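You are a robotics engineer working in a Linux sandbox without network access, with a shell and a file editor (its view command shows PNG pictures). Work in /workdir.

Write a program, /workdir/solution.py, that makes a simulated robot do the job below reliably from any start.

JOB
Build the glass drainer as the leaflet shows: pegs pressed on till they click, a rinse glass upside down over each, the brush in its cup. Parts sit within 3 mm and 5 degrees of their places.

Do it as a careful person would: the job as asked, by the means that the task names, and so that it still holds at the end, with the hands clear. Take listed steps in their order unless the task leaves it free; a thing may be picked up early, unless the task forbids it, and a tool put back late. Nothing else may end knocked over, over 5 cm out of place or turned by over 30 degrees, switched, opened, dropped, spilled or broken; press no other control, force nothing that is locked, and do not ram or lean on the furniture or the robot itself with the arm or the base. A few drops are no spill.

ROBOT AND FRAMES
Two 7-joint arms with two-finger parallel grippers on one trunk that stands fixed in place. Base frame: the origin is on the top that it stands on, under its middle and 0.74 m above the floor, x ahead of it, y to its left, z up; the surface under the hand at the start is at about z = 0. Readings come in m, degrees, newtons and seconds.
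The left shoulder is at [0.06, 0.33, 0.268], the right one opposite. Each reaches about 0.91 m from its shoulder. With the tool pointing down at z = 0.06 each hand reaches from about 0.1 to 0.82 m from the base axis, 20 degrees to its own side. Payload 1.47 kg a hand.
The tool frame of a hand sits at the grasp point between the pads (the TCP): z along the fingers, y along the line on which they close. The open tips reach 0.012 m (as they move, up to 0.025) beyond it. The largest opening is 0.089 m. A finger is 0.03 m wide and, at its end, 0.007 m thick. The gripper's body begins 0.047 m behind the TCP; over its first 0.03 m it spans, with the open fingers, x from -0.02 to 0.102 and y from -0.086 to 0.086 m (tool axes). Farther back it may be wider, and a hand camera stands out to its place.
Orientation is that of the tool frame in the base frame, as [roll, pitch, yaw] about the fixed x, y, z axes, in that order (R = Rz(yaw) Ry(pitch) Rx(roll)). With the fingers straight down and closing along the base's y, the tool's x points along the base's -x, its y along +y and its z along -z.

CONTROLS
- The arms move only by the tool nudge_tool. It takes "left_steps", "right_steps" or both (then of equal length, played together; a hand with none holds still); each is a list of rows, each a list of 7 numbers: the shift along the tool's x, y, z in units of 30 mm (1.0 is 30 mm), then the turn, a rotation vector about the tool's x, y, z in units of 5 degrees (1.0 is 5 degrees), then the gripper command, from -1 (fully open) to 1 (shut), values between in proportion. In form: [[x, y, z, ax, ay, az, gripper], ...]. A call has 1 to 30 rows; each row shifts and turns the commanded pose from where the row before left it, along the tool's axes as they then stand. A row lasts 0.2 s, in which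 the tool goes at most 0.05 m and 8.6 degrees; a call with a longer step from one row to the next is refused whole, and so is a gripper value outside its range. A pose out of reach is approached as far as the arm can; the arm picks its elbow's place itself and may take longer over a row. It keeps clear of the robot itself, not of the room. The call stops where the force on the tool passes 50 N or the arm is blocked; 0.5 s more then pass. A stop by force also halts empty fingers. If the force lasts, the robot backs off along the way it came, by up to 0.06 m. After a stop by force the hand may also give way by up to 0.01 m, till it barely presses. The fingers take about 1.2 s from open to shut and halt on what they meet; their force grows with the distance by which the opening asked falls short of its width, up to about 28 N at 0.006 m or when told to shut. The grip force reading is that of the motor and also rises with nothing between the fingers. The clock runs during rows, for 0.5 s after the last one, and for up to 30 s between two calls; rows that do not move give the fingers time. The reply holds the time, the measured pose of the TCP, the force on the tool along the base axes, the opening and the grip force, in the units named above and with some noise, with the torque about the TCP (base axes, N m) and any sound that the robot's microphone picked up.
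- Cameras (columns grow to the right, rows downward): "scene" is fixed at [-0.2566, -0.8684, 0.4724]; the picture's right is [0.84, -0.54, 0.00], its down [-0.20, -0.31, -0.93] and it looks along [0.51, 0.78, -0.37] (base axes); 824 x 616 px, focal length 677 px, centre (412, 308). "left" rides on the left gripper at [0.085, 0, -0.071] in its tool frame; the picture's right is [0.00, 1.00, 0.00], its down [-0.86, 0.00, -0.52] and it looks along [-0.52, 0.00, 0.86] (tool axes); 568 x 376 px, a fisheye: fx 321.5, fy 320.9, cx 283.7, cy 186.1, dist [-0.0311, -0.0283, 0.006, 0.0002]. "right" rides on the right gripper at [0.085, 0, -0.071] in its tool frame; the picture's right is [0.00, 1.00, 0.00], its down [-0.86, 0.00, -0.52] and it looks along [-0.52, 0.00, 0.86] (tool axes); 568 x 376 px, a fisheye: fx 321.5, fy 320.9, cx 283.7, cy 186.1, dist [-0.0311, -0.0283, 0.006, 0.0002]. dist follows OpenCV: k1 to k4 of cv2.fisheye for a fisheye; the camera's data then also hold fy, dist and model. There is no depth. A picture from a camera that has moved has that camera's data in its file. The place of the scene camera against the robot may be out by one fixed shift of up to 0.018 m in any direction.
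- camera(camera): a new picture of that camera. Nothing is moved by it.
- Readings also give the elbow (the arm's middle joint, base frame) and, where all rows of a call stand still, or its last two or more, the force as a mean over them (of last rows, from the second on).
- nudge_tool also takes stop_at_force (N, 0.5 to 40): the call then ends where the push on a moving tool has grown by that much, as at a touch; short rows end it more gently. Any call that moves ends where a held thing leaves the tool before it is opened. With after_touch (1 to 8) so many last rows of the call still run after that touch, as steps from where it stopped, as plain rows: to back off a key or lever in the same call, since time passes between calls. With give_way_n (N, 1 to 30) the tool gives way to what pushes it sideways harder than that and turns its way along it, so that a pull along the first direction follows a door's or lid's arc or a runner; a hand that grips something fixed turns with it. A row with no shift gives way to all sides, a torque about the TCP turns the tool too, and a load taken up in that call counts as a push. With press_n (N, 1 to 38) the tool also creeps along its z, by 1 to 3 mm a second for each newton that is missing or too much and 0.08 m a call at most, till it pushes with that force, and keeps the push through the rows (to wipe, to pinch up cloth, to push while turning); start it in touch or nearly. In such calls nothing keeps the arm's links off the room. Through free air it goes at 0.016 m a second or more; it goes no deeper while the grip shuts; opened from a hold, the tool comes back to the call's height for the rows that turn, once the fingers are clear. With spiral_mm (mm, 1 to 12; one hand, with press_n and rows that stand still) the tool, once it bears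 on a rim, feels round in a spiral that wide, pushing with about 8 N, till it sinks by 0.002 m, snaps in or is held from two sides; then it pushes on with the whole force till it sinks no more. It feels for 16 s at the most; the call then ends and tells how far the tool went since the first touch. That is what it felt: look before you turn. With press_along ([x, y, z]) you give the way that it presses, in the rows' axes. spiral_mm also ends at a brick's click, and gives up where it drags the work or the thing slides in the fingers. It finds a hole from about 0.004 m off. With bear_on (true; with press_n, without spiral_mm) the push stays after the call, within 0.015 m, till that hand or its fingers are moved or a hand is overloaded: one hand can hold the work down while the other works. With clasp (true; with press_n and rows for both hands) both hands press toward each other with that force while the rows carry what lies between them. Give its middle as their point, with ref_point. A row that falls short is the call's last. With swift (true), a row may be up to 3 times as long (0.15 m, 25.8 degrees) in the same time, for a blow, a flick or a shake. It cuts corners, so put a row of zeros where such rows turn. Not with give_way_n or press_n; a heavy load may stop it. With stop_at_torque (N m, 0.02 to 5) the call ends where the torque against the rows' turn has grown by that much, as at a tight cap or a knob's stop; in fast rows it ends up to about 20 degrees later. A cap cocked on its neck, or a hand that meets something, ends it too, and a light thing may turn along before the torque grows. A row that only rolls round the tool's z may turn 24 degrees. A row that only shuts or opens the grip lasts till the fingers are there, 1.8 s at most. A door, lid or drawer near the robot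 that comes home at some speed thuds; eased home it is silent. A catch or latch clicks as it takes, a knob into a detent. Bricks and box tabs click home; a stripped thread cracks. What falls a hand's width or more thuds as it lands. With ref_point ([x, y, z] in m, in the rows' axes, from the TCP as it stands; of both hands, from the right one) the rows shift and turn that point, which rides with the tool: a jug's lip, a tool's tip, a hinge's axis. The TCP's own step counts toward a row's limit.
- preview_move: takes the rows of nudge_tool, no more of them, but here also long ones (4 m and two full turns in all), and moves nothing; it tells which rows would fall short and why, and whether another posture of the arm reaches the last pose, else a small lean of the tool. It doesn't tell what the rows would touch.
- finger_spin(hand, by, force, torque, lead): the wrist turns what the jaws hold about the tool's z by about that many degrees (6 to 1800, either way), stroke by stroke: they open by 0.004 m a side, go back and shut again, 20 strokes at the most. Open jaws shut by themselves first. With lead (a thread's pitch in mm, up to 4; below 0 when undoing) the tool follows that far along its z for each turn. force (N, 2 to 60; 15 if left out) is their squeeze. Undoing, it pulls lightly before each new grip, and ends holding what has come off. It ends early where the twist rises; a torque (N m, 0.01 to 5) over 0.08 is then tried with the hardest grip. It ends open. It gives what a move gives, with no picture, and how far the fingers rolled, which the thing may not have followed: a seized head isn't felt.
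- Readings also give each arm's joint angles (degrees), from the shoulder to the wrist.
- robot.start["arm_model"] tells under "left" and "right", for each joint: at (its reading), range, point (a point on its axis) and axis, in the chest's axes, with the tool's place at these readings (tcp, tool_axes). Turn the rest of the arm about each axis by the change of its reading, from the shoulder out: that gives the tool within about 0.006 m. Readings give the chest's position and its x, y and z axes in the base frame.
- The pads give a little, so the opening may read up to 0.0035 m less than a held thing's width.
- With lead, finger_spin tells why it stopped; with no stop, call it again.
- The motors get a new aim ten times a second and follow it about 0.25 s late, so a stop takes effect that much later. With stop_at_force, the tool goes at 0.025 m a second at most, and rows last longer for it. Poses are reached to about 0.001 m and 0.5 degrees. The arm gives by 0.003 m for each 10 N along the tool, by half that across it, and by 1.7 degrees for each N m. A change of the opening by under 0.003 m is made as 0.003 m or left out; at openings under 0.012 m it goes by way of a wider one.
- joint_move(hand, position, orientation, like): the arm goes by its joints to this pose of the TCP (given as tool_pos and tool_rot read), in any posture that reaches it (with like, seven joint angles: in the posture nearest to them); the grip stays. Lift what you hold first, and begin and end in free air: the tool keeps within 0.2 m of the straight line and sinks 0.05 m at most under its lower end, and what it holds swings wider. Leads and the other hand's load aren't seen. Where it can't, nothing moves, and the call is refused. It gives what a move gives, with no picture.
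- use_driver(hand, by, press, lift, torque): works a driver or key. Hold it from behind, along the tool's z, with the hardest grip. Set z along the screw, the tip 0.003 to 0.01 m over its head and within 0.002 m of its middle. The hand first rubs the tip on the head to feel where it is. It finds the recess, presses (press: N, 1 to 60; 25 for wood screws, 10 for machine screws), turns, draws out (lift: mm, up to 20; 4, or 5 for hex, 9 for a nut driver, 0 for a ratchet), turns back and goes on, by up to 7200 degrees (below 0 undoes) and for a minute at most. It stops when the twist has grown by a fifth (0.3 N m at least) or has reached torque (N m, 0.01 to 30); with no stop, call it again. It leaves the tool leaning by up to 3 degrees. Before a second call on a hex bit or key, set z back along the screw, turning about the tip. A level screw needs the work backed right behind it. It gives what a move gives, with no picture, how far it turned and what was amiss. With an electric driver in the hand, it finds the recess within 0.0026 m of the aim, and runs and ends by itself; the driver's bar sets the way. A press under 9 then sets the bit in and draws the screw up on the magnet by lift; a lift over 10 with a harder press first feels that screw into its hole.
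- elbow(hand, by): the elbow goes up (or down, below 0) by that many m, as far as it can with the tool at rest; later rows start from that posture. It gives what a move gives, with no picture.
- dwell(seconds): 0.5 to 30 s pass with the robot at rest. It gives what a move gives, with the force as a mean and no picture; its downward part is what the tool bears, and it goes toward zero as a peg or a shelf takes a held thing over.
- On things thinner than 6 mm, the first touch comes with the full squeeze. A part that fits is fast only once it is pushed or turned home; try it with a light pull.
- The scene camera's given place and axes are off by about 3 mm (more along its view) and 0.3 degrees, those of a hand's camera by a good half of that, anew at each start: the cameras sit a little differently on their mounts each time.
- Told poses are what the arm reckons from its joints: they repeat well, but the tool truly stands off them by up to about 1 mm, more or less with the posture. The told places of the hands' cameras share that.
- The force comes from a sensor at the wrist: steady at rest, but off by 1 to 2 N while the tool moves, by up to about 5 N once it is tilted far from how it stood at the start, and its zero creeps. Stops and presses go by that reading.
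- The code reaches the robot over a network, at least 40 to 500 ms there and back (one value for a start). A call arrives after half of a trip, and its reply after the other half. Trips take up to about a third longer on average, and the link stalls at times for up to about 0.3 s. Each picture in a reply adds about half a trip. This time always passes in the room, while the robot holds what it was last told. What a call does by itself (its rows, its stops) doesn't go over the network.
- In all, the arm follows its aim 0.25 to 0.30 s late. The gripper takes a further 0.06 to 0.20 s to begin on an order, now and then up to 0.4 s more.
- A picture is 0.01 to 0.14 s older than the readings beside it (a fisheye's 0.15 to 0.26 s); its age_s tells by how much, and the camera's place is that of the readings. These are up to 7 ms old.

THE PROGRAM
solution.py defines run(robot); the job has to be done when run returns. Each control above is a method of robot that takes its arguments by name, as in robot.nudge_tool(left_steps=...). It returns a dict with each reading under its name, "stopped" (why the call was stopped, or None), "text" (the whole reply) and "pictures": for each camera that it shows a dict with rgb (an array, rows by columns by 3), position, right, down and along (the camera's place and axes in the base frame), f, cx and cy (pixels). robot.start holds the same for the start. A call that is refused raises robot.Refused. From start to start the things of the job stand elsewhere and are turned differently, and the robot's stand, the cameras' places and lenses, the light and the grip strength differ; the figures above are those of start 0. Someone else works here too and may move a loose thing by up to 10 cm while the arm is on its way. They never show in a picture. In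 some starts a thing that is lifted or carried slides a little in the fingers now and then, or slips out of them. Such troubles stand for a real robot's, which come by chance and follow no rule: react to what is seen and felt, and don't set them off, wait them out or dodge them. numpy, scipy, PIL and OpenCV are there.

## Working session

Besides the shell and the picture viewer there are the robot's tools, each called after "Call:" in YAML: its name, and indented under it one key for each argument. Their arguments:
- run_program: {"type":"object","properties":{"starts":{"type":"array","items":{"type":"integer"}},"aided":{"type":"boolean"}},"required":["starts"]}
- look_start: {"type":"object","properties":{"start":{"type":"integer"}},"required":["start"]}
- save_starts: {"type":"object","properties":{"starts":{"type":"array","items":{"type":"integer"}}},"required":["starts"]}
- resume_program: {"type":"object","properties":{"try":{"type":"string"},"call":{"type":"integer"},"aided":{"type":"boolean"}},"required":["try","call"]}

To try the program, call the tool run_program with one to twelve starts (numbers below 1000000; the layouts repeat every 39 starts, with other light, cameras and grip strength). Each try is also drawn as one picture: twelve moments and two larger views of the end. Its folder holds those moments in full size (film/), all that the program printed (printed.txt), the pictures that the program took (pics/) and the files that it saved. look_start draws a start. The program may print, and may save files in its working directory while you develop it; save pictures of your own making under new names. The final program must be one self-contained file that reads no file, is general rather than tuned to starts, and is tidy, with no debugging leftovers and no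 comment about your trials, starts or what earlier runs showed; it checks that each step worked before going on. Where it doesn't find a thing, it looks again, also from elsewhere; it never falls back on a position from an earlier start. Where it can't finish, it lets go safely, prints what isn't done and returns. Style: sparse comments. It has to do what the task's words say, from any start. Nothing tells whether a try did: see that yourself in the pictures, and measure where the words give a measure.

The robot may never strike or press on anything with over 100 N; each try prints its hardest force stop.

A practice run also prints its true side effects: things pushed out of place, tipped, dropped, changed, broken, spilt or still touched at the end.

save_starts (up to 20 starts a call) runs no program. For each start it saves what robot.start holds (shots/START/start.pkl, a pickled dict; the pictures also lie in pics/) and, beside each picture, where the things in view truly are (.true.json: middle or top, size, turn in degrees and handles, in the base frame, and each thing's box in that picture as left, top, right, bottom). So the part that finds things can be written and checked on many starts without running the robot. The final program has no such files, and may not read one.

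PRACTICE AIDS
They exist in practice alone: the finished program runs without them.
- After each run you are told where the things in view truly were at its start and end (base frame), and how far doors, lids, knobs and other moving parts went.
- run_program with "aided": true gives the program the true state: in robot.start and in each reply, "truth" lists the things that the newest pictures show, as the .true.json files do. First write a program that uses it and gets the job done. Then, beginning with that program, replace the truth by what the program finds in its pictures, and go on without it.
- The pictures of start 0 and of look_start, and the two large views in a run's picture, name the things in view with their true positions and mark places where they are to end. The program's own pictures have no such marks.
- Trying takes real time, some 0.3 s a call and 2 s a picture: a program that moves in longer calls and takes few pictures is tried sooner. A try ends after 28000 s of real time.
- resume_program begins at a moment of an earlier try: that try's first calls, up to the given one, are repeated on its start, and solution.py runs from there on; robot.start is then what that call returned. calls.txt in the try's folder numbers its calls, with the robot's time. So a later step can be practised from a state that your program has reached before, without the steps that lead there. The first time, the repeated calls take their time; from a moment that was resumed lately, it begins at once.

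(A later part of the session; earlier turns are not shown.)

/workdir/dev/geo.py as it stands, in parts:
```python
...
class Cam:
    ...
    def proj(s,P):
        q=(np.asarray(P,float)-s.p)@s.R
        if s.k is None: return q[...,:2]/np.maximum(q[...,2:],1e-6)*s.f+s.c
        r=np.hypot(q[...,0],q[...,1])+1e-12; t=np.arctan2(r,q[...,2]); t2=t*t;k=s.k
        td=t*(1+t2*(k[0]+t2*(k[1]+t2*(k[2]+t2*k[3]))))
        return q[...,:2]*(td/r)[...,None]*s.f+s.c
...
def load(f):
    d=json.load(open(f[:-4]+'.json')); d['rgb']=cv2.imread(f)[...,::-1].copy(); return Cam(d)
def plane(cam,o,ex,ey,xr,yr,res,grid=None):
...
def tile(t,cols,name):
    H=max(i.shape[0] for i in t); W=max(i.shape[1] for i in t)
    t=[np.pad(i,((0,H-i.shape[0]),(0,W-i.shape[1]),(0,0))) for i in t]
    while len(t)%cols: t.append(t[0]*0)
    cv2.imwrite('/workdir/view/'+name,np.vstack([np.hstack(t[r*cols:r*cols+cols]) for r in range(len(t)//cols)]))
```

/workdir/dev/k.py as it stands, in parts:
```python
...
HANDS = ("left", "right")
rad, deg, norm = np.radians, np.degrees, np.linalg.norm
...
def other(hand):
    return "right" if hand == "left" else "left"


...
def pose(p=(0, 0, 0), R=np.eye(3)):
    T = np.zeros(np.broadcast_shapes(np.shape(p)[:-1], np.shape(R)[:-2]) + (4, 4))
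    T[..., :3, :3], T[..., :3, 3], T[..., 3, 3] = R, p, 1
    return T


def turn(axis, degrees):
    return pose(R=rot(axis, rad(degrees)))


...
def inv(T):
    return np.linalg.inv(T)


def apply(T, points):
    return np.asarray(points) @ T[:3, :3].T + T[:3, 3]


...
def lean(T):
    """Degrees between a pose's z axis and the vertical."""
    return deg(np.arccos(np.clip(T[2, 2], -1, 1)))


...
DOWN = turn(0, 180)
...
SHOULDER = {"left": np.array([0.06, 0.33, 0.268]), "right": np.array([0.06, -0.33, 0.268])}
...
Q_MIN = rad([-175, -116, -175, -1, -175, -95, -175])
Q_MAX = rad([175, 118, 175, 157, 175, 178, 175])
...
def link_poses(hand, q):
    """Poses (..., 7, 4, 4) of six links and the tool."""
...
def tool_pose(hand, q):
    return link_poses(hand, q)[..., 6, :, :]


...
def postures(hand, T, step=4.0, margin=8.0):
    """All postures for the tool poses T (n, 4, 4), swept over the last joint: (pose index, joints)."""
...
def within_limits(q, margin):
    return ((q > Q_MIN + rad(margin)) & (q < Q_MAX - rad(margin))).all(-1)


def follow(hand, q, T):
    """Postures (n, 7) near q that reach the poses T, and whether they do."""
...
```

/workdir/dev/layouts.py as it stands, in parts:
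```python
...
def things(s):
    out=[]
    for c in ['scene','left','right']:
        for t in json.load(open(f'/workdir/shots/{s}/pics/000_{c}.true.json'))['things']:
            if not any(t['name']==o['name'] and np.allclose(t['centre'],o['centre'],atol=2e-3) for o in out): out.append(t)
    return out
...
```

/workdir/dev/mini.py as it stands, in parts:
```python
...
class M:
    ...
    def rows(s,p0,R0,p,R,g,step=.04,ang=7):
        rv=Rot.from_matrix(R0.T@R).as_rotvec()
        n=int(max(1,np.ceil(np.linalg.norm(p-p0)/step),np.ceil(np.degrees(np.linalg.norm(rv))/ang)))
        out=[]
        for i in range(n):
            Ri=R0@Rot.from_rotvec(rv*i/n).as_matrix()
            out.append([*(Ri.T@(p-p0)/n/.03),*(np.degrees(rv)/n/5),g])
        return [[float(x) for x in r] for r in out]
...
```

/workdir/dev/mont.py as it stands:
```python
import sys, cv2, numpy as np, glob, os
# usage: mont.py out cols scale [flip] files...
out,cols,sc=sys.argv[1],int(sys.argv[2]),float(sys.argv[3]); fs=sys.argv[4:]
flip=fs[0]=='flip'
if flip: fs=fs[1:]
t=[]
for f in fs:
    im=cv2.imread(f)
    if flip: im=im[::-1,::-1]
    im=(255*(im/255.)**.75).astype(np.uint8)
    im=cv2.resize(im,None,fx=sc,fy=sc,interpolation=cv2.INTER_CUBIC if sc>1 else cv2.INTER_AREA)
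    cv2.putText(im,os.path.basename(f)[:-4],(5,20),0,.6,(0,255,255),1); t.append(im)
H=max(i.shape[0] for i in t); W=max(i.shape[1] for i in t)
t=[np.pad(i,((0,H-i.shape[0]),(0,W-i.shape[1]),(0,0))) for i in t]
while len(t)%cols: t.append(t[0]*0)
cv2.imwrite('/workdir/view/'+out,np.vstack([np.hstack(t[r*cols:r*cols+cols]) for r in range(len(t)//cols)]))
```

```bash
cd /workdir; head -20 runs/006_start8/printed.txt | cut -c1-420;  python3 dev/mont.py a.jpg 4 .6 $(ls runs/006_start8/pics/*scene.png | tail -11)
```

```text
jm right dq [-4. -4. -4.  2.  0.  6. -9.] err [-0.7  0.1  0.8  0.   0.   0.   0.1] [0.001 0.   ] dt 1.9 wall 1.6 None []
nudge [0, 0, -0.08] dq [ -0.5   0.9   0.4 -11.9   0.  -12.9   0. ] pred [  0.    1.    0.  -11.9  -0.  -13.    0. ] [0.0015 0.1   ] wall 1.7
nudge [0, 0, 0.08] dq [-0.5 -1.1  0.5 11.8  0.  12.9 -0.1] pred [-0. -1. -0. 12.  0. 13. -0.] [0.0014 0.1   ] wall 1.4
jm right dq [-28. -20.  -2. -20.   0.   0.  50.] err [ 0.5 -0.1 -0.5 -0.1 -0.1  0.   0.4] [0.0008 0.4   ] dt 1.7 wall 1.7 None []
nudge [0, 0, -0.08] dq [  0.3   1.3  -0.1 -12.   -0.2 -13.3   0.1] pred [ -0.    1.1  -0.  -12.2  -0.1 -13.2   0.1] [0.0012 0.2236] wall 1.3
nudge [0, 0, 0.08] dq [ 0.1 -1.3 -0.1 12.   0.  13.3  0. ] pred [-0.  -1.1  0.  12.1 -0.  13.3 -0. ] [0.001 0.1  ] wall 1.1
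jm right dq [ 79. -20. -89.  10. -60.   0.  90.] err [-48.6  12.3  62.2 -10.1  34.5  -1.2 -57.6] [ 0.2639 59.5122] dt 1.6 wall 2.9 stopped (right hand): the force on the tool passed its limit at 84 N (the readings are from after the stop); the commanded pose is now the measured one ['stops so far: 1, the hardest at 84 N', 'stopped (right hand): the force on the tool passed its limit at 84 N (the readings are from aft
nudge [0, 0, -0.08] dq [ -1.7   0.4  -2.3 -12.1   0.3 -12.5   2.8] pred [ -1.    0.   -2.7 -12.7  -2.7 -12.5   2.9] [0.0067 2.829 ] wall 1.3
nudge [0, 0, 0.08] dq [ 0.1  0.2  3.1 12.8  2.8 12.4 -2.9] pred [ 0.9  0.   2.5 12.7  2.4 12.5 -2.5] [0.0008 0.1414] wall 1.5
jm right dq [ 20.  37.  27.  19.  22. -79.  58.] err [-1.5  0.1  1.5  0.3 -1.1  0.4  1. ] [0.0008 0.2896] dt 2.5 wall 2.2 None ['stops so far: 1, the hardest at 84 N']
nudge [0, 0, -0.08] dq [  1.6   3.5  -2.1  -8.9  -1.  -12.7   1. ] pred [  1.6   3.5  -1.9  -8.7  -0.8 -12.2   1. ] [0.0009 0.4094] wall 1.5
nudge [0, 0, 0.08] dq [-1.9 -3.5  2.3  8.7  0.2 12.4 -0.5] pred [-2.1 -3.6  2.5  8.7  0.2 12.3 -0.6] [0.0012 0.2236] wall 1.5
jm right dq [  2.  -0.  -2.  -0. 152.  60.  -2.] err [-3.5  0.1  3.9  0.1 -0.1 -0.2 -0.8] [0.0003 0.2385] dt 3.8 wall 3.8 None ['stops so far: 1, the hardest at 84 N']
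nudge [0, 0, -0.08] dq [-1.4  3.5  0.6 -8.2  1.7 10.5 -5.8] pred [-0.6  3.7 -0.2 -8.   1.8 10.5 -5.6] [0.001 0.1  ] wall 1.6
nudge [0, 0, 0.08] dq [ -0.1  -3.6   1.    8.   -1.9 -10.7   5.6] pred [  0.6  -3.7   0.2   8.   -1.7 -10.6   5.6] [0.0007 0.1   ] wall 1.4
jm right dq [ -35.  -20.   -6.   20. -150.   40. -159.] err [ 3.   0.1 -2.5  0.1 -0.6  0.   0.4] [0.0009 0.1224] dt 3.9 wall 4.5 None ['stops so far: 1, the hardest at 84 N']
nudge [0, 0, -0.08] dq [ -3.   -7.4   2.5 -21.5   0.5 -14.2  -0.3] pred [ -0.   -7.4   0.1 -21.4  -0.3 -14.1   0.3] [0.0012 0.    ] wall 1.5
nudge [0, 0, 0.08] dq [ 0.2  7.1 -0.1 21.2  0.  14.1  0. ] pred [ 0.   7.2  0.  21.2  0.  14.  -0. ] [0.0005 0.    ] wall 1.6
jm left dq [ 16.  11.  22.  17.   8.   7. 155.] err [ 0.1 -0.1  0.  -0.1 -0.2 -0.1 -0.1] [0.0005 0.3606] dt 3.8 wall 3.5 None ['stops so far: 1, the hardest at 84 N']
nudge [0, 0, -0.08] dq [ -0.8  -1.5   0.8 -14.7   0.2 -13.1  -0.2] pred [  0.   -1.6   0.  -14.8  -0.  -13.1  -0. ] [0.0006 0.    ] wall 1.3
```

View /workdir/view/a.jpg

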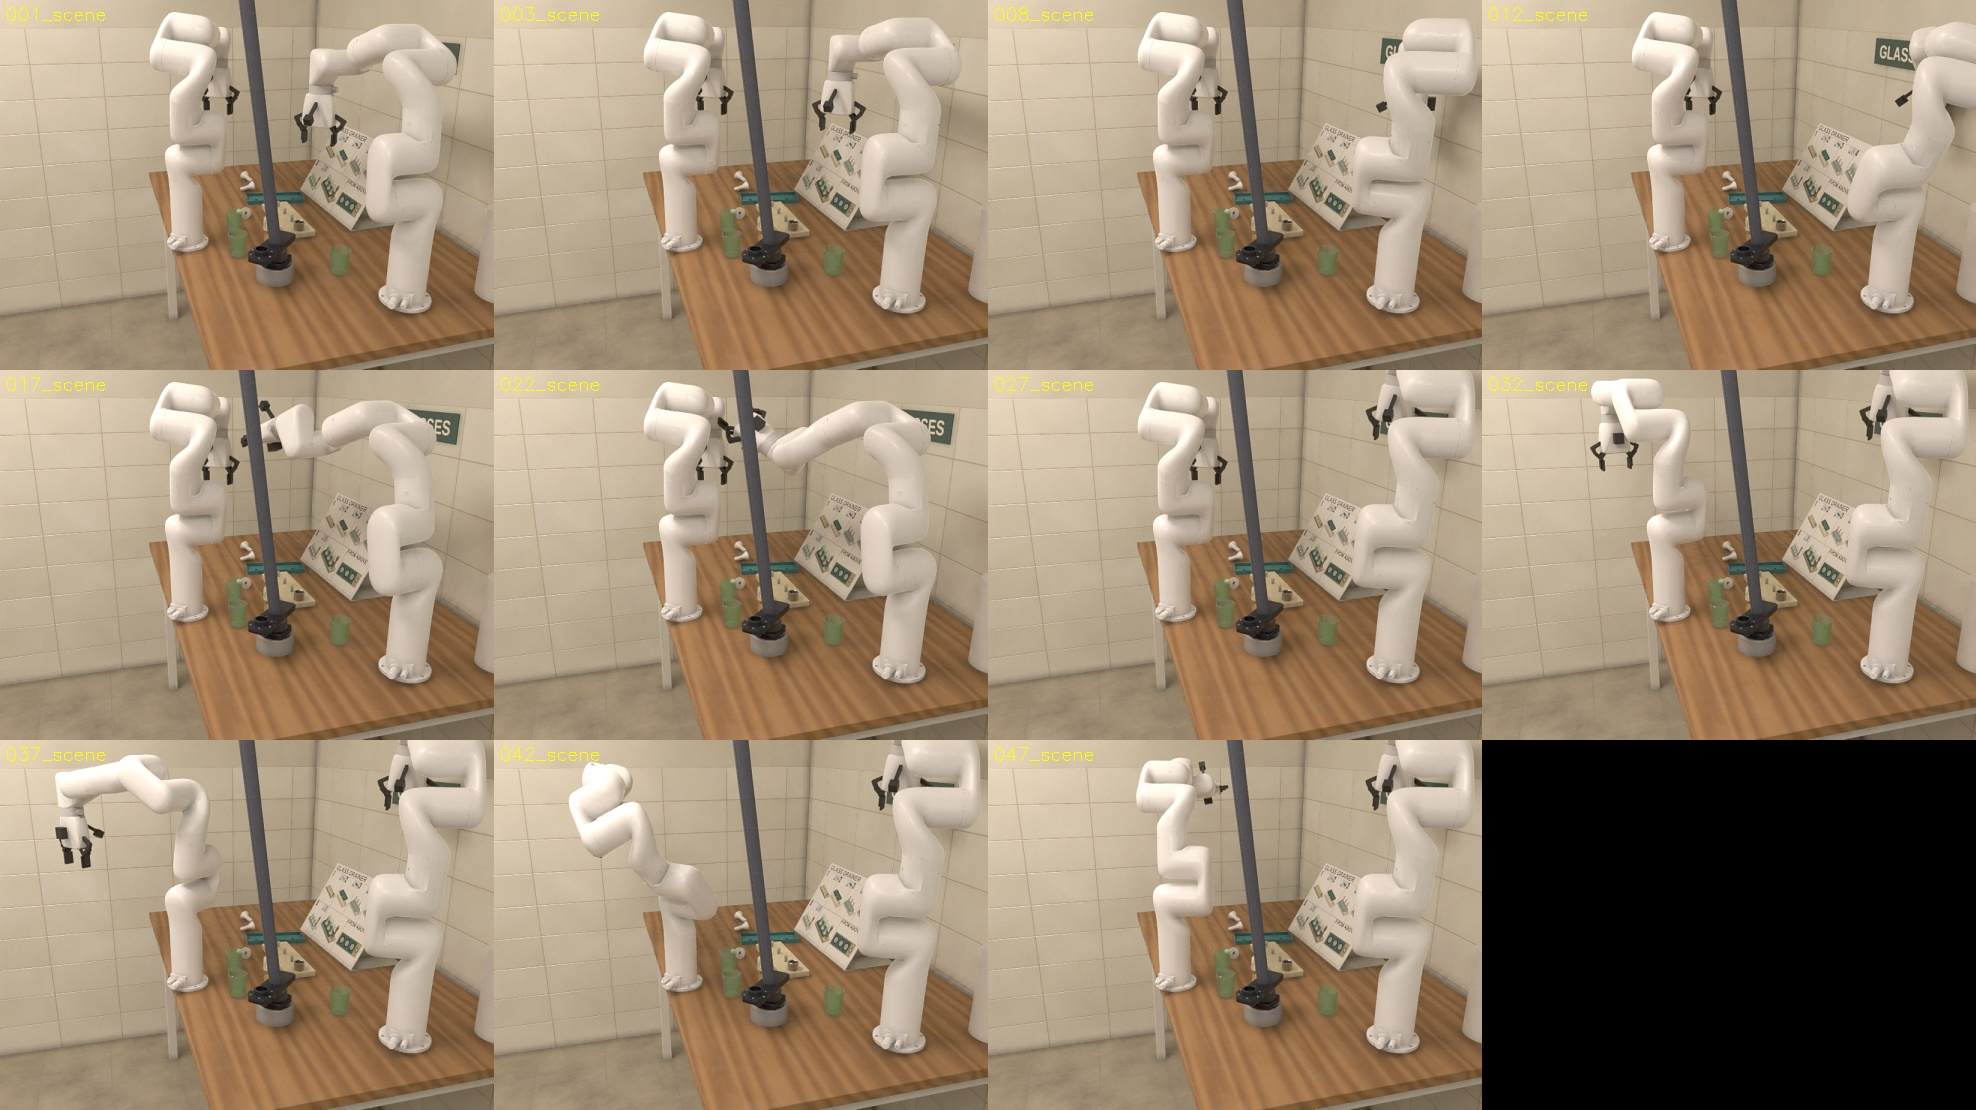

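```bash
cd /workdir; cat > dev/caps.py <<'E'
import sys; sys.path.insert(0,'/workdir/dev')
from k import *
from geo import Cam,tile
import pickle
# link, a, b, radius  (right arm)
ARM=[(0,(0,0,-.11),(0,0,0),.048),(0,(0,0,0),(0,.03,0),.048),
(1,(0,0,.07),(0,-.12,.07),.046),(1,(0,-.12,.07),(0,-.12,0),.046),(1,(0,-.12,0),(0,-.19,0),.047),
(2,(0,0,-.1),(.0525,0,0),.046),(2,(.0525,0,0),(.0525,-.03,0),.046),
(3,(0,0,.06),(.0775,-.07,.06),.043),(3,(.0775,-.07,.06),(.0775,-.07,0),.043),(3,(.0775,-.07,0),(.0775,-.17,0),.042),
(4,(0,0,-.17),(0,0,-.13),.04),(4,(0,0,-.13),(0,.06,-.06),.03),(4,(0,.06,-.06),(0,.06,0),.035),
(5,(0,0,-.02),(0,0,.02),.04),(5,(0,0,0),(.076,0,0),.04),(5,(.076,0,0),(.076,.08,0),.04)]
FIX=[((.06,.33,0.04),(.06,.33,.16),.048),((.06,-.33,0.04),(.06,-.33,.16),.048),((0,0,0.02),(0,0,.04),.05)]
def caps(h,q,ARM):
    L=link_poses(h,q); out=[]
    for l,a,b,r in ARM:
        m=np.ones(3)
        if h=='left': m[2 if l%2 else 1]=-1
        out.append((apply(L[l],a*m),apply(L[l],b*m),r))
    return out
def overlay(pic,C,sc=2):
    c=Cam(pic); im=cv2.resize(c.rgb[...,::-1],None,fx=sc,fy=sc,interpolation=cv2.INTER_CUBIC)
    for grp in C:
        m=np.zeros(im.shape[:2],np.uint8)
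        for a,b,r in grp:
            for t in np.linspace(0,1,16):
                p=np.array(a)*(1-t)+np.array(b)*t; u=(c.proj(p)+.5)*sc-.5
                cv2.circle(m,tuple(np.round(u).astype(int)),int(round(r*c.f[0]*sc/((p-c.p)@c.R[:,2]))),255,-1)
        cs,_=cv2.findContours(m,cv2.RETR_LIST,cv2.CHAIN_APPROX_NONE); cv2.drawContours(im,cs,-1,(0,0,255),1)
    return im
if __name__=='__main__':
    log=pickle.load(open('/workdir/runs/006_start8/log.pkl','rb'))
    T=[]
    for i in(0,4,8,9):
        ql,qr,p=log[i]; im=overlay(p,[caps('left',ql,ARM),caps('right',qr,ARM),FIX])
        T.append(im[:950,650:1648] if i<6 else im[:950,100:1098])
    tile(T,2,'a.jpg')
E
python3 dev/caps.py
```

```text
(no output)
```

View /workdir/view/a.jpg

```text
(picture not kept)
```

```bash
cd /workdir; cat > /tmp/a.py <<'E'
import sys; sys.path.insert(0,'dev')
from geo import *
S=lambda s:Cam(pickle.load(open(f'shots/{s}/start.pkl','rb'))['pictures']['scene'])
T=[plane(S(s),[0,0,0],[1,0,0],[0,0,1],(-.4,.15),(-.05,.7),.0012,.05) for s in(0,22,24)]
T.append(plane(S(15),[0,0,0],[0,1,0],[0,0,1],(-.27,.28),(-.05,.7),.0012,.05))
a=np.radians(-134); ex=np.array([np.cos(a),np.sin(a),0]); ey=np.array([-np.sin(a),np.cos(a),0]); o=np.array([.669,.086,0])
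T.append(plane(load('runs/005_start2/pics/039_right.png'),o+ex*.21,ey,[0,0,1],(-.15,.2),(-.03,.3),.0008,.02))
from layouts import things
for s in(6,29,0):
    L=[t for t in things(s) if 'leaf' in t['name']][0]; a=np.radians(L['yaw']); ex=np.array([np.cos(a),np.sin(a),0]); ey=np.array([-np.sin(a),np.cos(a),0]); o=np.array([*L['centre'][:2],0])
    T.append(plane(S(s),o+ex*.21,ey,[0,0,1],(-.15,.2),(-.03,.3),.0008,.02))
im=np.hstack(T[:4]); im2=np.hstack(T[4:]); tile([im,im2],1,'a.jpg')
E
python3 /tmp/a.py
```

```text
(no output)
```

View /workdir/view/a.jpg

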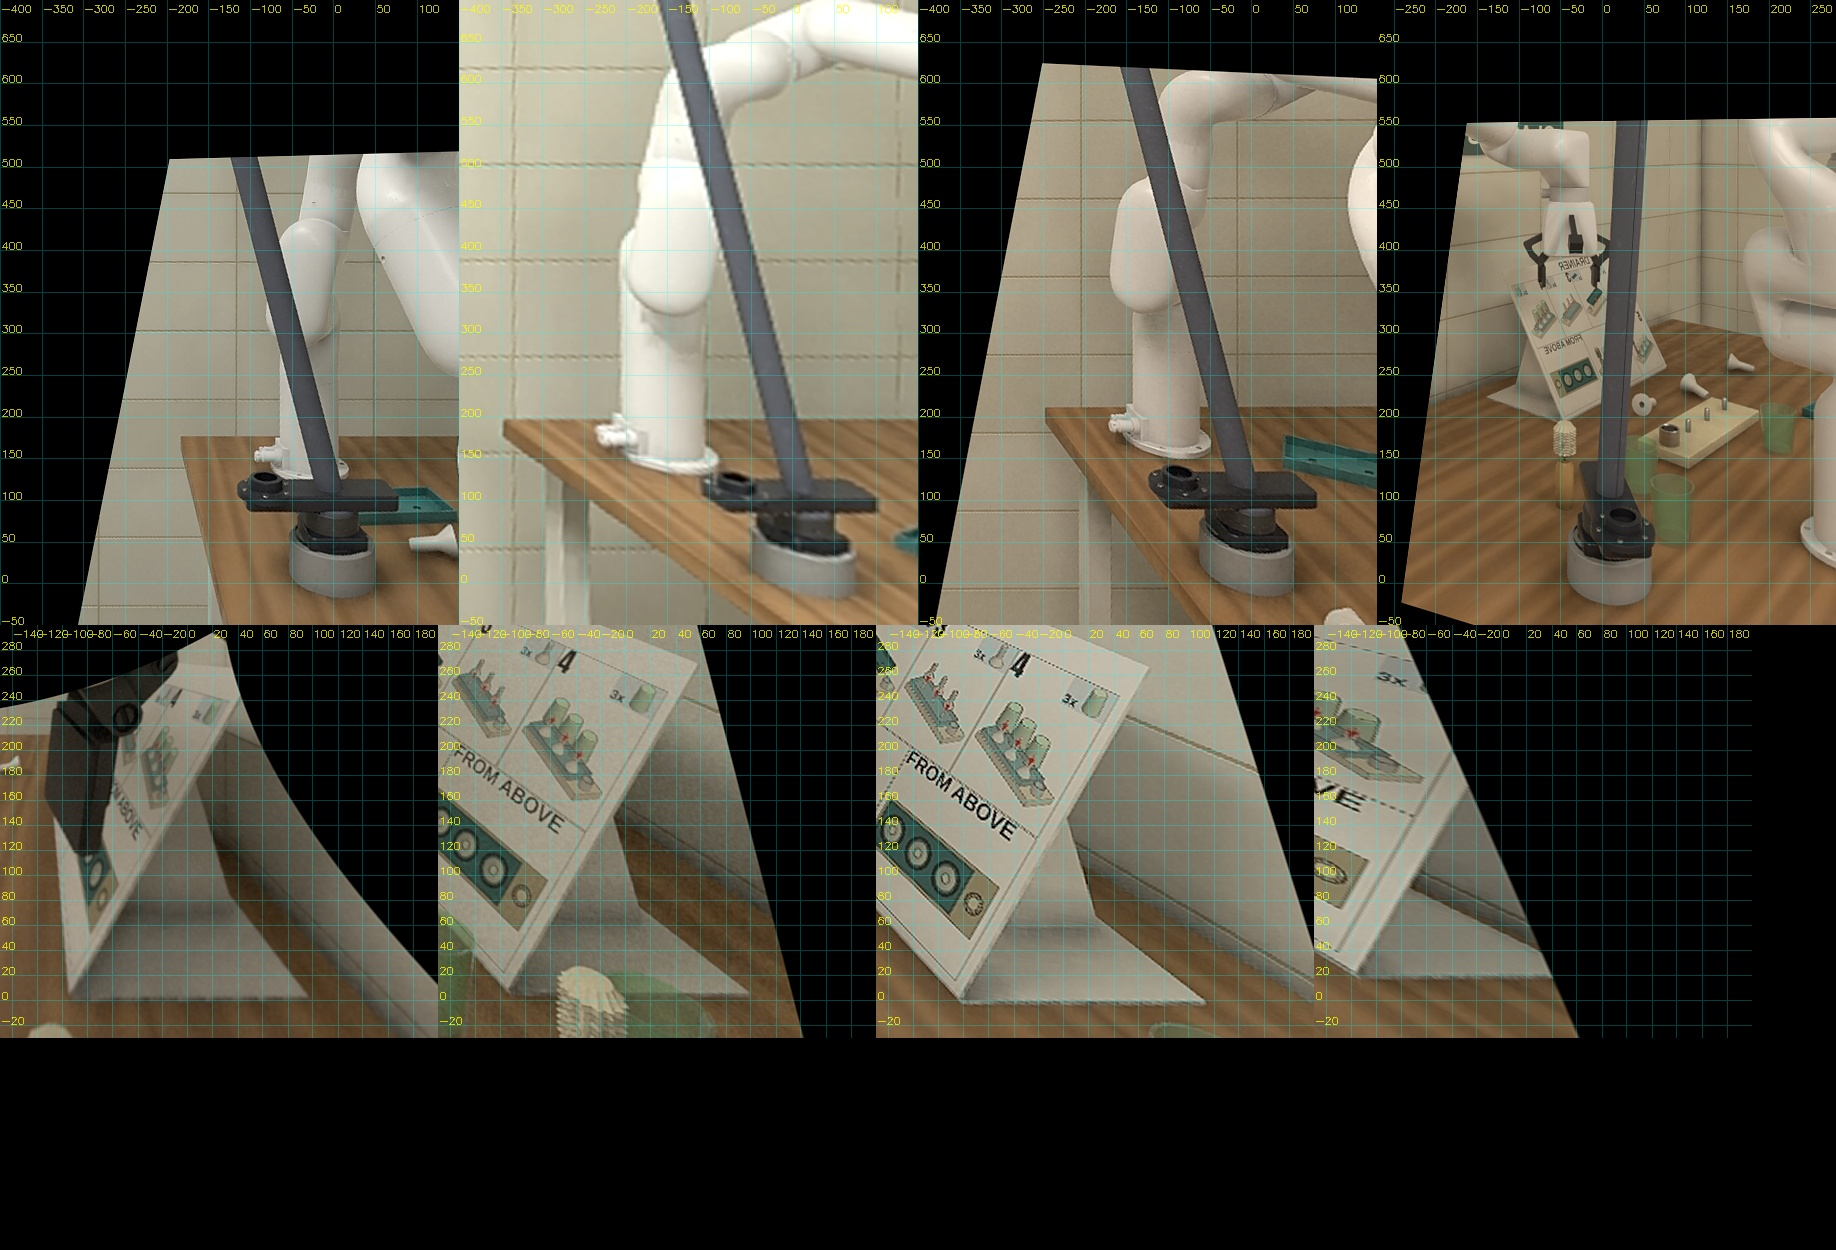

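```bash
cd /workdir
cat > src/30_parts.py <<'E'

# ---------------------------------------------------------------- the kit (m; origins at the foot's middle)

BASE_TOP, PAN_FLOOR, PAN_X = 0.018, 0.003, -0.024
PINS, PIN_TOP = (-0.094, -0.024, 0.046), 0.043
CUP_X, CUP_TOP = 0.111, 0.043
LEAFLET = pose([0, -0.02, 0.1325]) @ turn(0, 60)


def box(half, z0, z1, x=0.0):
    return np.array([(x + i * half[0], j * half[1], z) for i in (-1, 1) for j in (-1, 1) for z in (z0, z1)])


def lathe(*profile, x=0.0):
    a = np.linspace(0, 2 * np.pi, 48, endpoint=False)
    return np.concatenate([np.stack([x + r * np.cos(a), r * np.sin(a), z + 0 * a], 1) for z, r in profile])


# Convex pieces of each thing, as the cameras see them.
SHAPES = {
    "base": [box((0.134, 0.047), 0, BASE_TOP), lathe((BASE_TOP, 0.0175), (CUP_TOP, 0.0175), x=CUP_X)]
            + [lathe((BASE_TOP, 0.005), (PIN_TOP, 0.005), x=x) for x in PINS],
    "pan": [box((0.107, 0.042), 0, 0.017)],
    "peg": [lathe((0, 0.0195), (0.003, 0.0195), (0.021, 0.0085)),
            lathe((0.021, 0.0085), (0.052, 0.0083), (0.055, 0.0068), (0.056, 0.005))],
    "glass": [lathe((0, 0.023), (0.072, 0.028))],
    "brush": [lathe((0.070, 0.014), (0.076, 0.016), (0.112, 0.016), (0.120, 0.010)),
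              lathe((0, 0.013), (0.062, 0.013))],
    "leaflet": [apply(LEAFLET, box((0.21, 0.153), -0.002, 0.002)), box((0.21, 0.096), 0, 0.003)],
}

# Solids that the arms keep off: pose, half sizes, and the radius added round the z axis.
SOLIDS = {
    "base": [(pose([0, 0, 0.009]), (0.136, 0.048, 0.009), 0), (pose([CUP_X, 0, 0.03]), (0, 0, 0.016), 0.018),
             (pose([PAN_X, 0, 0.03]), (0.07, 0, 0.018), 0.005)],
    "pan": [(pose([0, 0, 0.0085]), (0.108, 0.042, 0.0085), 0)],
    "peg": [(pose([0, 0, 0.008]), (0, 0, 0.008), 0.0195), (pose([0, 0, 0.036]), (0, 0, 0.02), 0.009)],
    "glass": [(pose([0, 0, 0.015]), (0, 0, 0.015), 0.0255), (pose([0, 0, 0.051]), (0, 0, 0.021), 0.0285)],
    "brush": [(pose([0, 0, 0.06]), (0, 0, 0.06), 0.016)],
    "leaflet": [(LEAFLET, (0.212, 0.155, 0.005), 0), (pose([0, 0.05, 0.08]), (0.21, 0.05, 0.08), 0),
                (pose([0, 0, 0.002]), (0.21, 0.096, 0.002), 0)],
    "trunk": [(pose([0, 0, 0.045]), (0, 0, 0.045), 0.052), (pose([-0.015, 0, 0.105]), (0.1, 0.035, 0.02), 0),
              (pose([-0.127, 0, 0.6]) @ turn(1, -14.3), (0, 0, 0.52), 0.026)],
    "pedestal": [(pose([0, 0, 0.08]), (0, 0, 0.08), 0.049), (pose([0, 0, 0.005]), (0, 0, 0.005), 0.064),
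                 (pose([-0.07, 0, 0.035]), (0.04, 0.028, 0.022), 0)],
}

# Balls (x, y, z, radius) that stand for a thing while it is carried.
BALLS = {
    "pan": np.array([(x, y, 0.0085, 0.013) for x in np.linspace(-0.099, 0.099, 7) for y in (-0.033, 0, 0.033)]),
    "peg": np.array([(0, 0, 0.006, 0.02), (0, 0, 0.03, 0.011), (0, 0, 0.048, 0.011)]),
    "glass": np.array([(0, 0, 0.014, 0.027), (0, 0, 0.036, 0.028), (0, 0, 0.06, 0.031)]),
    "brush": np.array([(0, 0, z, 0.017) for z in np.linspace(0.008, 0.11, 6)]),
}
MIDDLE = {"base": 0.009, "pan": 0.0085, "peg": 0.028, "glass": 0.036, "brush": 0.06, "leaflet": 0.13}

# The ways in which a thing can rest on the bench, as its lean in degrees.
RESTS = {"base": (0,), "leaflet": (0,), "pan": (0, 180), "peg": (102.5, 0), "glass": (0, 180, 86), "brush": (0, 88)}

# Where the parts go, in the base's frame and in the leaflet's order.
SEATS = {
    "pan": [pose([PAN_X, 0, BASE_TOP])],
    "peg": [pose([x, 0, BASE_TOP + PAN_FLOOR]) for x in PINS],
    "glass": [pose([x, 0, BASE_TOP + PAN_FLOOR + 0.072]) @ DOWN for x in PINS],
    "brush": [pose([CUP_X, 0, BASE_TOP])],
}


def lowest(kind, T):
    return (np.concatenate(SHAPES[kind]) @ T[2, :3]).min() + T[2, 3]


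def resting(kind, tilt, xy=(0, 0), yaw=0.0):
    """Pose of a thing that rests on the bench with its middle over xy."""
    T = turn(2, yaw) @ turn(1, tilt) @ pose([0, 0, -MIDDLE[kind]])
    return pose([xy[0], xy[1], -lowest(kind, T)]) @ T


class Thing:
    def __init__(self, kind, T):
        self.kind, self.T, self.seat = kind, T, None

    @property
    def middle(self):
        return apply(self.T, MIDDLE[self.kind] * Z)

    @property
    def rest(self):
        return min(RESTS[self.kind], key=lambda tilt: abs(tilt - lean(self.T)))


# ---------------------------------------------------------------- grips

FULL_OPENING = 0.089


def tip_reach(opening):
    """How far the fingertips stand beyond the TCP."""
    return np.sqrt(0.055 ** 2 - (opening / 2 - 0.009) ** 2) - 0.030


class Grip:
    """The tool's pose in a part's frame, the width held, the opening to come with and a cost."""

    def __init__(self, tips, width, opening, cost):
        self.T = tips @ pose(-tip_reach(width) * Z)
        self.width, self.opening, self.cost = width, opening, cost


def end_grips(at, facing, width, opening, tilts):
    """Grips along a round part's axis; a tilt above 0 lifts the hand camera."""
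    return [Grip(pose(at * Z) @ facing @ turn(1, -t), width, opening, abs(t) / 20) for t in tilts]


def side_grips(kind, tilt, at, height, width, opening, tilts):
    """Grips across a lying part, the fingers' lowest corner at this height over the bench."""
    T = resting(kind, tilt)
    found = []
    for t, yaw in itertools.product(tilts, (0, 180)):
        tips = turn(1, t) @ turn(2, yaw) @ DOWN
        tips[:3, 3] = apply(T, at * Z)[0] - 0.004 * np.sin(rad(t)), 0, height + 0.0145 * abs(np.sin(rad(t)))
        found.append(Grip(inv(T) @ tips, width, opening, abs(t) / 60))
    return found


def pan_grips():
    found = []
    for t, yaw in itertools.product((0, 15, -15, 30, -30), (0, 180)):
        lift = 0.0145 * abs(np.sin(rad(t)))
        facing = turn(2, yaw) @ DOWN @ turn(1, -t)
        for x in (0, -0.03, 0.03):
            cost = abs(t) / 15 + abs(x) * 40
            found.append(Grip(pose([x, 0, 0.002 + lift]) @ facing, 0.084, FULL_OPENING, cost))
    return found


GRIPS = {
    ("pan", 0): pan_grips(),
    ("pan", 180): [],
    ("peg", 0): end_grips(0.026, DOWN, 0.017, 0.045, (0,)) + end_grips(0.032, DOWN, 0.017, 0.045, (15, -15, 25)),
    ("peg", 102.5): side_grips("peg", 102.5, 0.042, 0.0015, 0.017, 0.04, (35, 25, 15, 0, -15, 45, 55)),
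    ("glass", 0): end_grips(0.048, DOWN, 0.056, 0.08, (0,)) + end_grips(0.053, DOWN, 0.056, 0.08, (15, -15, 30, -30)),
    ("glass", 180): end_grips(0.028, np.eye(4), 0.05, 0.074, (0,))
                    + end_grips(0.023, np.eye(4), 0.05, 0.074, (15, -15, 25, -25)),
    ("glass", 86): side_grips("glass", 86, 0.056, 0.014, 0.056, 0.08, (0, 20, -20)),
    ("brush", 0): end_grips(0.088, DOWN, 0.032, 0.06, (0,)) + end_grips(0.092, DOWN, 0.032, 0.06, (15, -15, 30, -30, 45)),
    ("brush", 88): side_grips("brush", 88, 0.04, 0.003, 0.026, 0.05, (0, 20, -20)),
}

E
cat > src/40_space.py <<'E'

# ---------------------------------------------------------------- the robot's shape and free space

# Capsules of the right arm (link, end, end, radius); the left arm is its mirror image.
CAPSULES = [
    (0, (0, 0, -0.08), (0, -0.012, 0), 0.051), (0, (0, 0.03, 0), (0, 0.03, 0), 0.05),
    (1, (0, 0, 0.075), (0, -0.11, 0.075), 0.051), (1, (0, -0.11, 0.035), (0, -0.11, 0), 0.049),
    (1, (0, -0.15, 0), (0, -0.19, 0), 0.048),
    (2, (0.017, 0.004, -0.067), (0.0525, 0.012, 0), 0.048), (2, (0.0525, -0.03, 0), (0.0525, -0.03, 0), 0.047),
    (3, (0, 0, 0.075), (0.0775, -0.07, 0.075), 0.047), (3, (0.0775, -0.07, 0.037), (0.0775, -0.07, 0), 0.046),
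    (3, (0.0775, -0.105, 0), (0.0775, -0.175, 0), 0.044),
    (4, (0, 0, -0.135), (0, 0.06, -0.06), 0.04), (4, (0, 0.06, -0.03), (0, 0.06, 0), 0.039),
    (5, (0, 0, -0.02), (0, 0, 0.02), 0.041), (5, (0.04, 0, 0), (0.08, -0.004, 0), 0.042),
    (5, (0.076, 0.04, 0), (0.076, 0.075, 0), 0.041),
]
PALM = np.array([(0, y, -0.07, 0.03) for y in (-0.03, 0, 0.03)]
                + [(0, y, z, r) for y in (-0.02, 0.02) for z, r in ((-0.1, 0.038), (-0.13, 0.041))]
                + [(0, y, -0.16, 0.015) for y in (-0.042, 0.042)]
                + [(-0.045, 0, z, 0.023) for z in (-0.094, -0.111)]
                + [(0.092, 0, -0.083, 0.023), (0.066, 0, -0.104, 0.013), (0.046, 0, -0.117, 0.013)])


def arm_balls(hand):
    links, balls = [], []
    for link, a, b, radius in CAPSULES:
        mirror = np.ones(3)
        mirror[1 + link % 2] = -1 if hand == "left" else 1
        for p in np.linspace(a, b, 1 + int(np.ceil(norm(np.subtract(a, b)) / 0.042))):
            links.append(link)
            balls.append([*(p * mirror), radius])
    return np.array(links), np.array(balls)


ARM_BALLS = {hand: arm_balls(hand) for hand in HANDS}


def hand_balls(opening):
    y, tip = opening / 2, tip_reach(opening)
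    finger = [(x, y + 0.0035, tip - back, 0.0045) for x in (-0.011, 0, 0.011) for back in (0.0045, 0.016)]
    finger += [(x, y + 0.006, tip - 0.03, 0.007) for x in (-0.009, 0.009)]
    finger += [(0, y + 0.016, tip - 0.052, 0.016), (0, y + 0.03, tip - 0.064, 0.013),
               (0, y / 2 + 0.04, tip / 2 - 0.079, 0.013)]
    return np.concatenate([PALM, finger, np.array(finger) * (1, -1, 1, 1)])


def move_balls(T, balls):
    """Balls (m, 4) placed by the poses T (n, 4, 4): (n, m, 4)."""
    centres = balls[:, :3] @ T[:, :3, :3].swapaxes(1, 2) + T[:, None, :3, 3]
    return np.concatenate([centres, np.broadcast_to(balls[:, 3:], centres.shape[:2] + (1,))], 2)


def link_balls(hand, links):
    index, balls = ARM_BALLS[hand]
    centres = np.einsum("nmij,mj->nmi", links[:, index, :3, :3], balls[:, :3]) + links[:, index, :3, 3]
    return np.concatenate([centres, np.broadcast_to(balls[:, 3:], centres.shape[:2] + (1,))], 2)


def body_balls(hand, q, tool_balls):
    links = link_poses(hand, q)
    return np.concatenate([link_balls(hand, links), move_balls(links[:, 6], tool_balls)], 1)


def ball_gaps(a, b):
    """Gaps between each ball of a (..., m, 4) and each of b (..., k, 4)."""
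    pa, pb = a[..., :3], b[..., :3]
    squares = (pa ** 2).sum(-1)[..., None] + (pb ** 2).sum(-1)[..., None, :] - 2 * pa @ pb.swapaxes(-1, -2)
    return np.sqrt(np.maximum(squares, 0)) - a[..., 3:] - b[..., None, :, 3]


class Solids:
    def __init__(self, things):
        items = [(inv(thing.T @ T), half, radius) for thing in things for T, half, radius in SOLIDS[thing.kind]]
        self.rows = np.concatenate([T[:3] for T, _, _ in items]).astype(np.float32)
        self.half = np.array([half for _, half, _ in items], np.float32)
        self.radius = np.array([radius for _, _, radius in items], np.float32)

    def distance(self, points):
        local = points.astype(np.float32) @ self.rows[:, :3].T + self.rows[:, 3]
        out = abs(local.reshape(points.shape[:-1] + (-1, 3))) - self.half
        wide = np.hypot(np.maximum(out[..., 0], 0), np.maximum(out[..., 1], 0)) - self.radius
        return np.hypot(np.maximum(wide, 0), np.maximum(out[..., 2], 0)).min(-1)


FIXTURES = [Thing("trunk", np.eye(4))] + [Thing("pedestal", pose(SHOULDER[h] * (1, 1, 0))) for h in HANDS]


class Space:
    """How much room one arm has, with a given opening and load, among the things and the other arm."""

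    def __init__(self, world, hand, opening, load=None, skip=(), neighbour=None):
        self.world, self.hand = world, hand
        self.fingers = hand_balls(opening)
        self.load = np.zeros((0, 4)) if load is None else load
        self.solids = Solids(FIXTURES + [t for t in world.things if t not in skip])
        if neighbour is None:
            neighbour = np.array([(*(SHOULDER[other(hand)] + z * Z), 0.06) for z in np.arange(-0.08, 0.25, 0.04)])
        self.neighbour = neighbour

    def gaps(self, balls):
        near = np.minimum(self.solids.distance(balls[..., :3]), self.world.beyond(balls[..., :3])) - balls[..., 3]
        return np.minimum(near, ball_gaps(balls, self.neighbour).min(-1))

    def hand_room(self, T):
        """Room round the hand alone; fingertips may come down to the bench."""
        balls = move_balls(T, self.fingers)
        over = balls[..., 2] - balls[..., 3] + np.where(balls[..., 3] < 0.005, 0.05, 0.002)
        return np.minimum(self.gaps(balls), over).min(1)

    def arm_room(self, links):
        """Room round the links, and between the hand and its own arm."""
        index = ARM_BALLS[self.hand][0]
        arm = link_balls(self.hand, links)
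        outer = arm[:, index >= 1]
        room = np.minimum(self.gaps(outer[:, 2:]).min(1), (outer[..., 2] - outer[..., 3]).min(1))
        tool = move_balls(links[:, 6], np.concatenate([self.fingers[self.fingers[:, 3] > 0.006], self.load]))
        room = np.minimum(room, ball_gaps(arm[:, index <= 3], tool).min((1, 2)))
        room = np.minimum(room, ball_gaps(arm[:, index == 4], tool).min((1, 2)) + 0.012)
        room = np.minimum(room, ball_gaps(arm[:, index <= 1], arm[:, index >= 4]).min((1, 2)))
        room = np.minimum(room, ball_gaps(arm[:, index == 0], arm[:, index == 3]).min((1, 2)))
        return np.minimum(room, ball_gaps(arm[:, index <= 1], self.neighbour).min((1, 2)))

    def room(self, q):
        """Room round everything that moves in free air; a load also has to stay over the bench."""
        links = link_poses(self.hand, q)
        balls = move_balls(links[:, 6], np.concatenate([self.fingers, self.load]))
        room = np.minimum(self.gaps(balls), balls[..., 2] - balls[..., 3]).min(1)
        if len(self.load):
            room = np.minimum(room, self.world.inside(balls[:, -1, :3]))
        return np.minimum(room, self.arm_room(links))

E
cat > src/50_plan.py <<'E'

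# ---------------------------------------------------------------- planning

HAND_ROOM, ARM_ROOM, TRAVEL_ROOM = 0.005, 0.016, 0.022
JOINT_PACE = np.array([1.0, 1.0, 0.8, 0.8, 0.5, 0.5, 0.25])


def strain(q):
    """Cost of postures: low for an elbow that is up, with all joints well inside their ranges."""
    edge = np.minimum(q - Q_MIN, Q_MAX - q)
    cost = (np.maximum(0, 1 - edge / rad(25)) ** 2).sum(-1) * 1.5
    cost += 0.5 * q[..., 2] ** 2 + 0.15 * q[..., 4] ** 2 + 0.6 * np.maximum(0, -q[..., 1] - 0.5) ** 2
    return cost + 1.5 * np.maximum(0, 1 - abs(q[..., 5]) / rad(30)) ** 2 + 0.4 * (q[..., 5] < 0)


def effort(a, b):
    return norm((a - b) * JOINT_PACE, axis=-1)


class Reach:
    """A tool pose, the hover pose from which a straight move gets there, and the postures at both."""

    def __init__(self, index, T, hover, q, q_hover, cost):
        self.index, self.T, self.hover, self.q, self.q_hover, self.cost = index, T, hover, q, q_hover, cost


def reaches(space, T, back, costs=0.0, near=None, count=1, step=4.0, each=1):
    """The best few ways to reach any of the tool poses T, each coming from T shifted by back."""
    back, costs = np.broadcast_to(back, (len(T), 3)), np.broadcast_to(costs, len(T))
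    stages = (0.25, 0.5, 0.75, 1.0) if back.any() else ()
    index = np.nonzero(norm(T[:, :3, 3] - 0.247 * T[:, :3, 2] - SHOULDER[space.hand], axis=1) < 0.735)[0]
    if not len(index):
        return []
    room = np.min([space.hand_room(pose(back[index] * s) @ T[index]) for s in (0, *stages)], 0)
    index, room = index[room > HAND_ROOM], room[room > HAND_ROOM]
    n, q = postures(space.hand, T[index], step)
    cost = costs[index[n]] + strain(q) + 2.5 * np.maximum(0, 1 - room[n] / 0.03) ** 2
    if near is not None:
        cost += 0.25 * effort(q, near)
    order = np.argsort(cost)
    order = order[cost[order] < cost.min(initial=0) + 9]
    found, used = [], np.zeros(len(T), int)
    while len(order) and len(found) < count:
        batch, order = order[:120], order[120:]
        room = space.arm_room(link_poses(space.hand, q[batch]))
        batch, room = batch[room > ARM_ROOM], room[room > ARM_ROOM]
        at, good, which = q[batch], np.ones(len(batch), bool), index[n[batch]]
        if not len(batch):
            continue
        for s in stages:
            after, reached = follow(space.hand, at, pose(back[which] * s) @ T[which])
            room = np.minimum(room, space.arm_room(link_poses(space.hand, after)))
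            good &= reached & within_limits(after, 6) & (abs(after - at).max(1) < rad(16))
            at = after
        good &= (room > ARM_ROOM) & (space.room(at) > 0.012)
        total = cost[batch] + 1.5 * np.maximum(0, 1 - room / 0.05) ** 2
        for i in np.argsort(total):
            k = which[i]
            if good[i] and used[k] < each:
                used[k] += 1
                found.append(Reach(k, T[k], pose(back[k]) @ T[k], q[batch[i]], at[i], total[i]))
        order = order[used[index[n[order]]] < each]
    return sorted(found, key=lambda r: r.cost)[:count]


def line(a, b):
    return np.linspace(a, b, 2 + int(effort(a, b) / 0.035))


def route(space, start, goal, rng):
    """Postures to pass on the way from start to goal, or None."""
    ends = space.room(np.array([start, goal]))

    def free(a, b):
        q = line(a, b)
        need = np.minimum(ends[0] - 0.002 + 0.08 * effort(q, start), ends[1] - 0.002 + 0.08 * effort(q, goal))
        need = np.minimum(need, TRAVEL_ROOM)
        return all((space.room(q[s]) > need[s]).all() for s in (np.s_[len(q) // 8::6], np.s_[:]))

    def raised(q):
        T = tool_pose(space.hand, q)
        for lift in (0.12, 0.06):
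            up, reached = follow(space.hand, q[None], pose(lift * Z)[None] @ T)
            if reached[0] and within_limits(up[0], 6) and free(q, up[0]):
                return up[0]
        return q

    def shortened(path):
        out, i = [], 0
        while i < len(path) - 1:
            i = next((j for j in range(len(path) - 1, i + 1, -1) if free(path[i], path[j])), i + 1)
            out.append(path[i])
        return out

    if free(start, goal):
        return [goal]
    a, b = raised(start), raised(goal)
    if free(a, b):
        return shortened([start, a, b, goal])
    low, high = Q_MIN + rad(10), Q_MAX - rad(10)
    spread = np.linspace(0.1, 0.6, 400)[:, None] / np.sqrt(JOINT_PACE)
    vias = np.clip(a + (b - a) * rng.uniform(0.2, 0.8, (400, 1)) + rng.normal(size=(400, 7)) * spread, low, high)
    vias = vias[space.room(vias) > TRAVEL_ROOM + 0.01]
    length = effort(vias, a) + effort(vias, b) + 2 * tool_pose(space.hand, vias)[:, 2, 3]
    for via in vias[np.argsort(length)[:60]]:
        if free(a, via) and free(via, b):
            return shortened([start, a, via, b, goal])
    trees = [([a], [None]), ([b], [None])]
    for i in range(900):
        aim = np.clip((a + b) / 2 + rng.normal(size=7) * (0.5 + i / 600) / np.sqrt(JOINT_PACE), low, high)
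        for side, longest in ((i % 2, 0.5), (1 - i % 2, 9.0)):
            nodes, parents = trees[side]
            k = int(np.argmin(effort(np.array(nodes), aim)))
            aim = nodes[k] + (aim - nodes[k]) * min(1, longest / (effort(aim, nodes[k]) + 1e-9))
            if not free(nodes[k], aim):
                break
            nodes.append(aim)
            parents.append(k)
        else:
            halves = []
            for nodes, parents in trees:
                k, half = len(nodes) - 1, []
                while k is not None:
                    half.append(nodes[k])
                    k = parents[k]
                halves.append(half)
            return shortened([start] + halves[0][::-1] + halves[1][1:] + [goal])
    return None


def legs(hand, a, b):
    """A joint-space line cut into pieces on which the tool keeps near its straight line."""
    p = tool_pose(hand, np.linspace(a, b, 21))[:, :3, 3]
    bow = norm(p - np.linspace(p[0], p[-1], 21), axis=1).max()
    if bow < 0.14 and p[:, 2].min() > min(p[0, 2], p[-1, 2]) - 0.03 and abs(a - b).max() < rad(200):
        return [b]
    return legs(hand, a, (a + b) / 2) + legs(hand, (a + b) / 2, b)

E
cat > /tmp/a.py <<'E'
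import pickle,numpy as np,sys
sys.path.insert(0,'dev')
from k import *
from geo import Cam,plane,tile
M=[]
for s in range(39):
    st=pickle.load(open(f'shots/{s}/start.pkl','rb'))
    for h in HANDS:
        c=Cam(st['pictures'][h]); T=pose(st[h+'_tool_pos'],Rotation.from_euler('xyz',st[h+'_tool_rot'],degrees=True).as_matrix())
        m=inv(T)@pose(c.p,c.R); M.append([*m[:3,3]*1000,*Rotation.from_matrix(m[:3,:3]).as_euler('xyz',degrees=True),*c.f,*c.c,*c.k,st[h+'_gripper_width']])
np.set_printoptions(suppress=True,precision=3,linewidth=150)
M=np.array(M);print(M.mean(0));print(M.std(0));print(M[:6])
T=[]
from layouts import things
for s in [0,10,16,24]:
    th=things(s); B=[t for t in th if t['name']=='drainer base'][0]; a=np.radians(B['yaw'])
    st=pickle.load(open(f'shots/{s}/start.pkl','rb'))
    T.append(plane(Cam(st['pictures']['scene']),[*B['centre'][:2],-.74],[np.cos(a),np.sin(a),0],[-np.sin(a),np.cos(a),0],(-1.6,.2),(-1.2,.7),.004,.2))
tile(T,4,'a.jpg')
E
python3 /tmp/a.py
```

```text
[ 85.066  -0.04  -70.515 -31.151  -0.013  90.    321.5   320.9   283.7   186.1    -0.031  -0.028   0.006   0.      0.089]
[0.315 0.315 0.197 0.053 0.046 0.056 0.    0.    0.    0.    0.    0.    0.    0.    0.   ]
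[[ 85.5     0.2   -70.4   -31.146  -0.075  89.919 321.5   320.9   283.7   186.1    -0.031  -0.028   0.006   0.      0.089]
 [ 85.077  -0.2   -70.449 -31.131  -0.114  89.868 321.5   320.9   283.7   186.1    -0.031  -0.028   0.006   0.      0.089]
 [ 84.978  -0.429 -70.349 -31.106   0.009  90.014 321.5   320.9   283.7   186.1    -0.031  -0.028   0.006   0.      0.089]
 [ 84.8     0.023 -70.6   -31.144  -0.01   89.981 321.5   320.9   283.7   186.1    -0.031  -0.028   0.006   0.      0.089]
 [ 84.5     0.2   -70.6   -31.131   0.006  89.977 321.5   320.9   283.7   186.1    -0.031  -0.028   0.006   0.      0.089]
 [ 84.9     0.348 -71.    -31.172   0.018  90.021 321.5   320.9   283.7   186.1    -0.031  -0.028   0.006   0.      0.089]]
```

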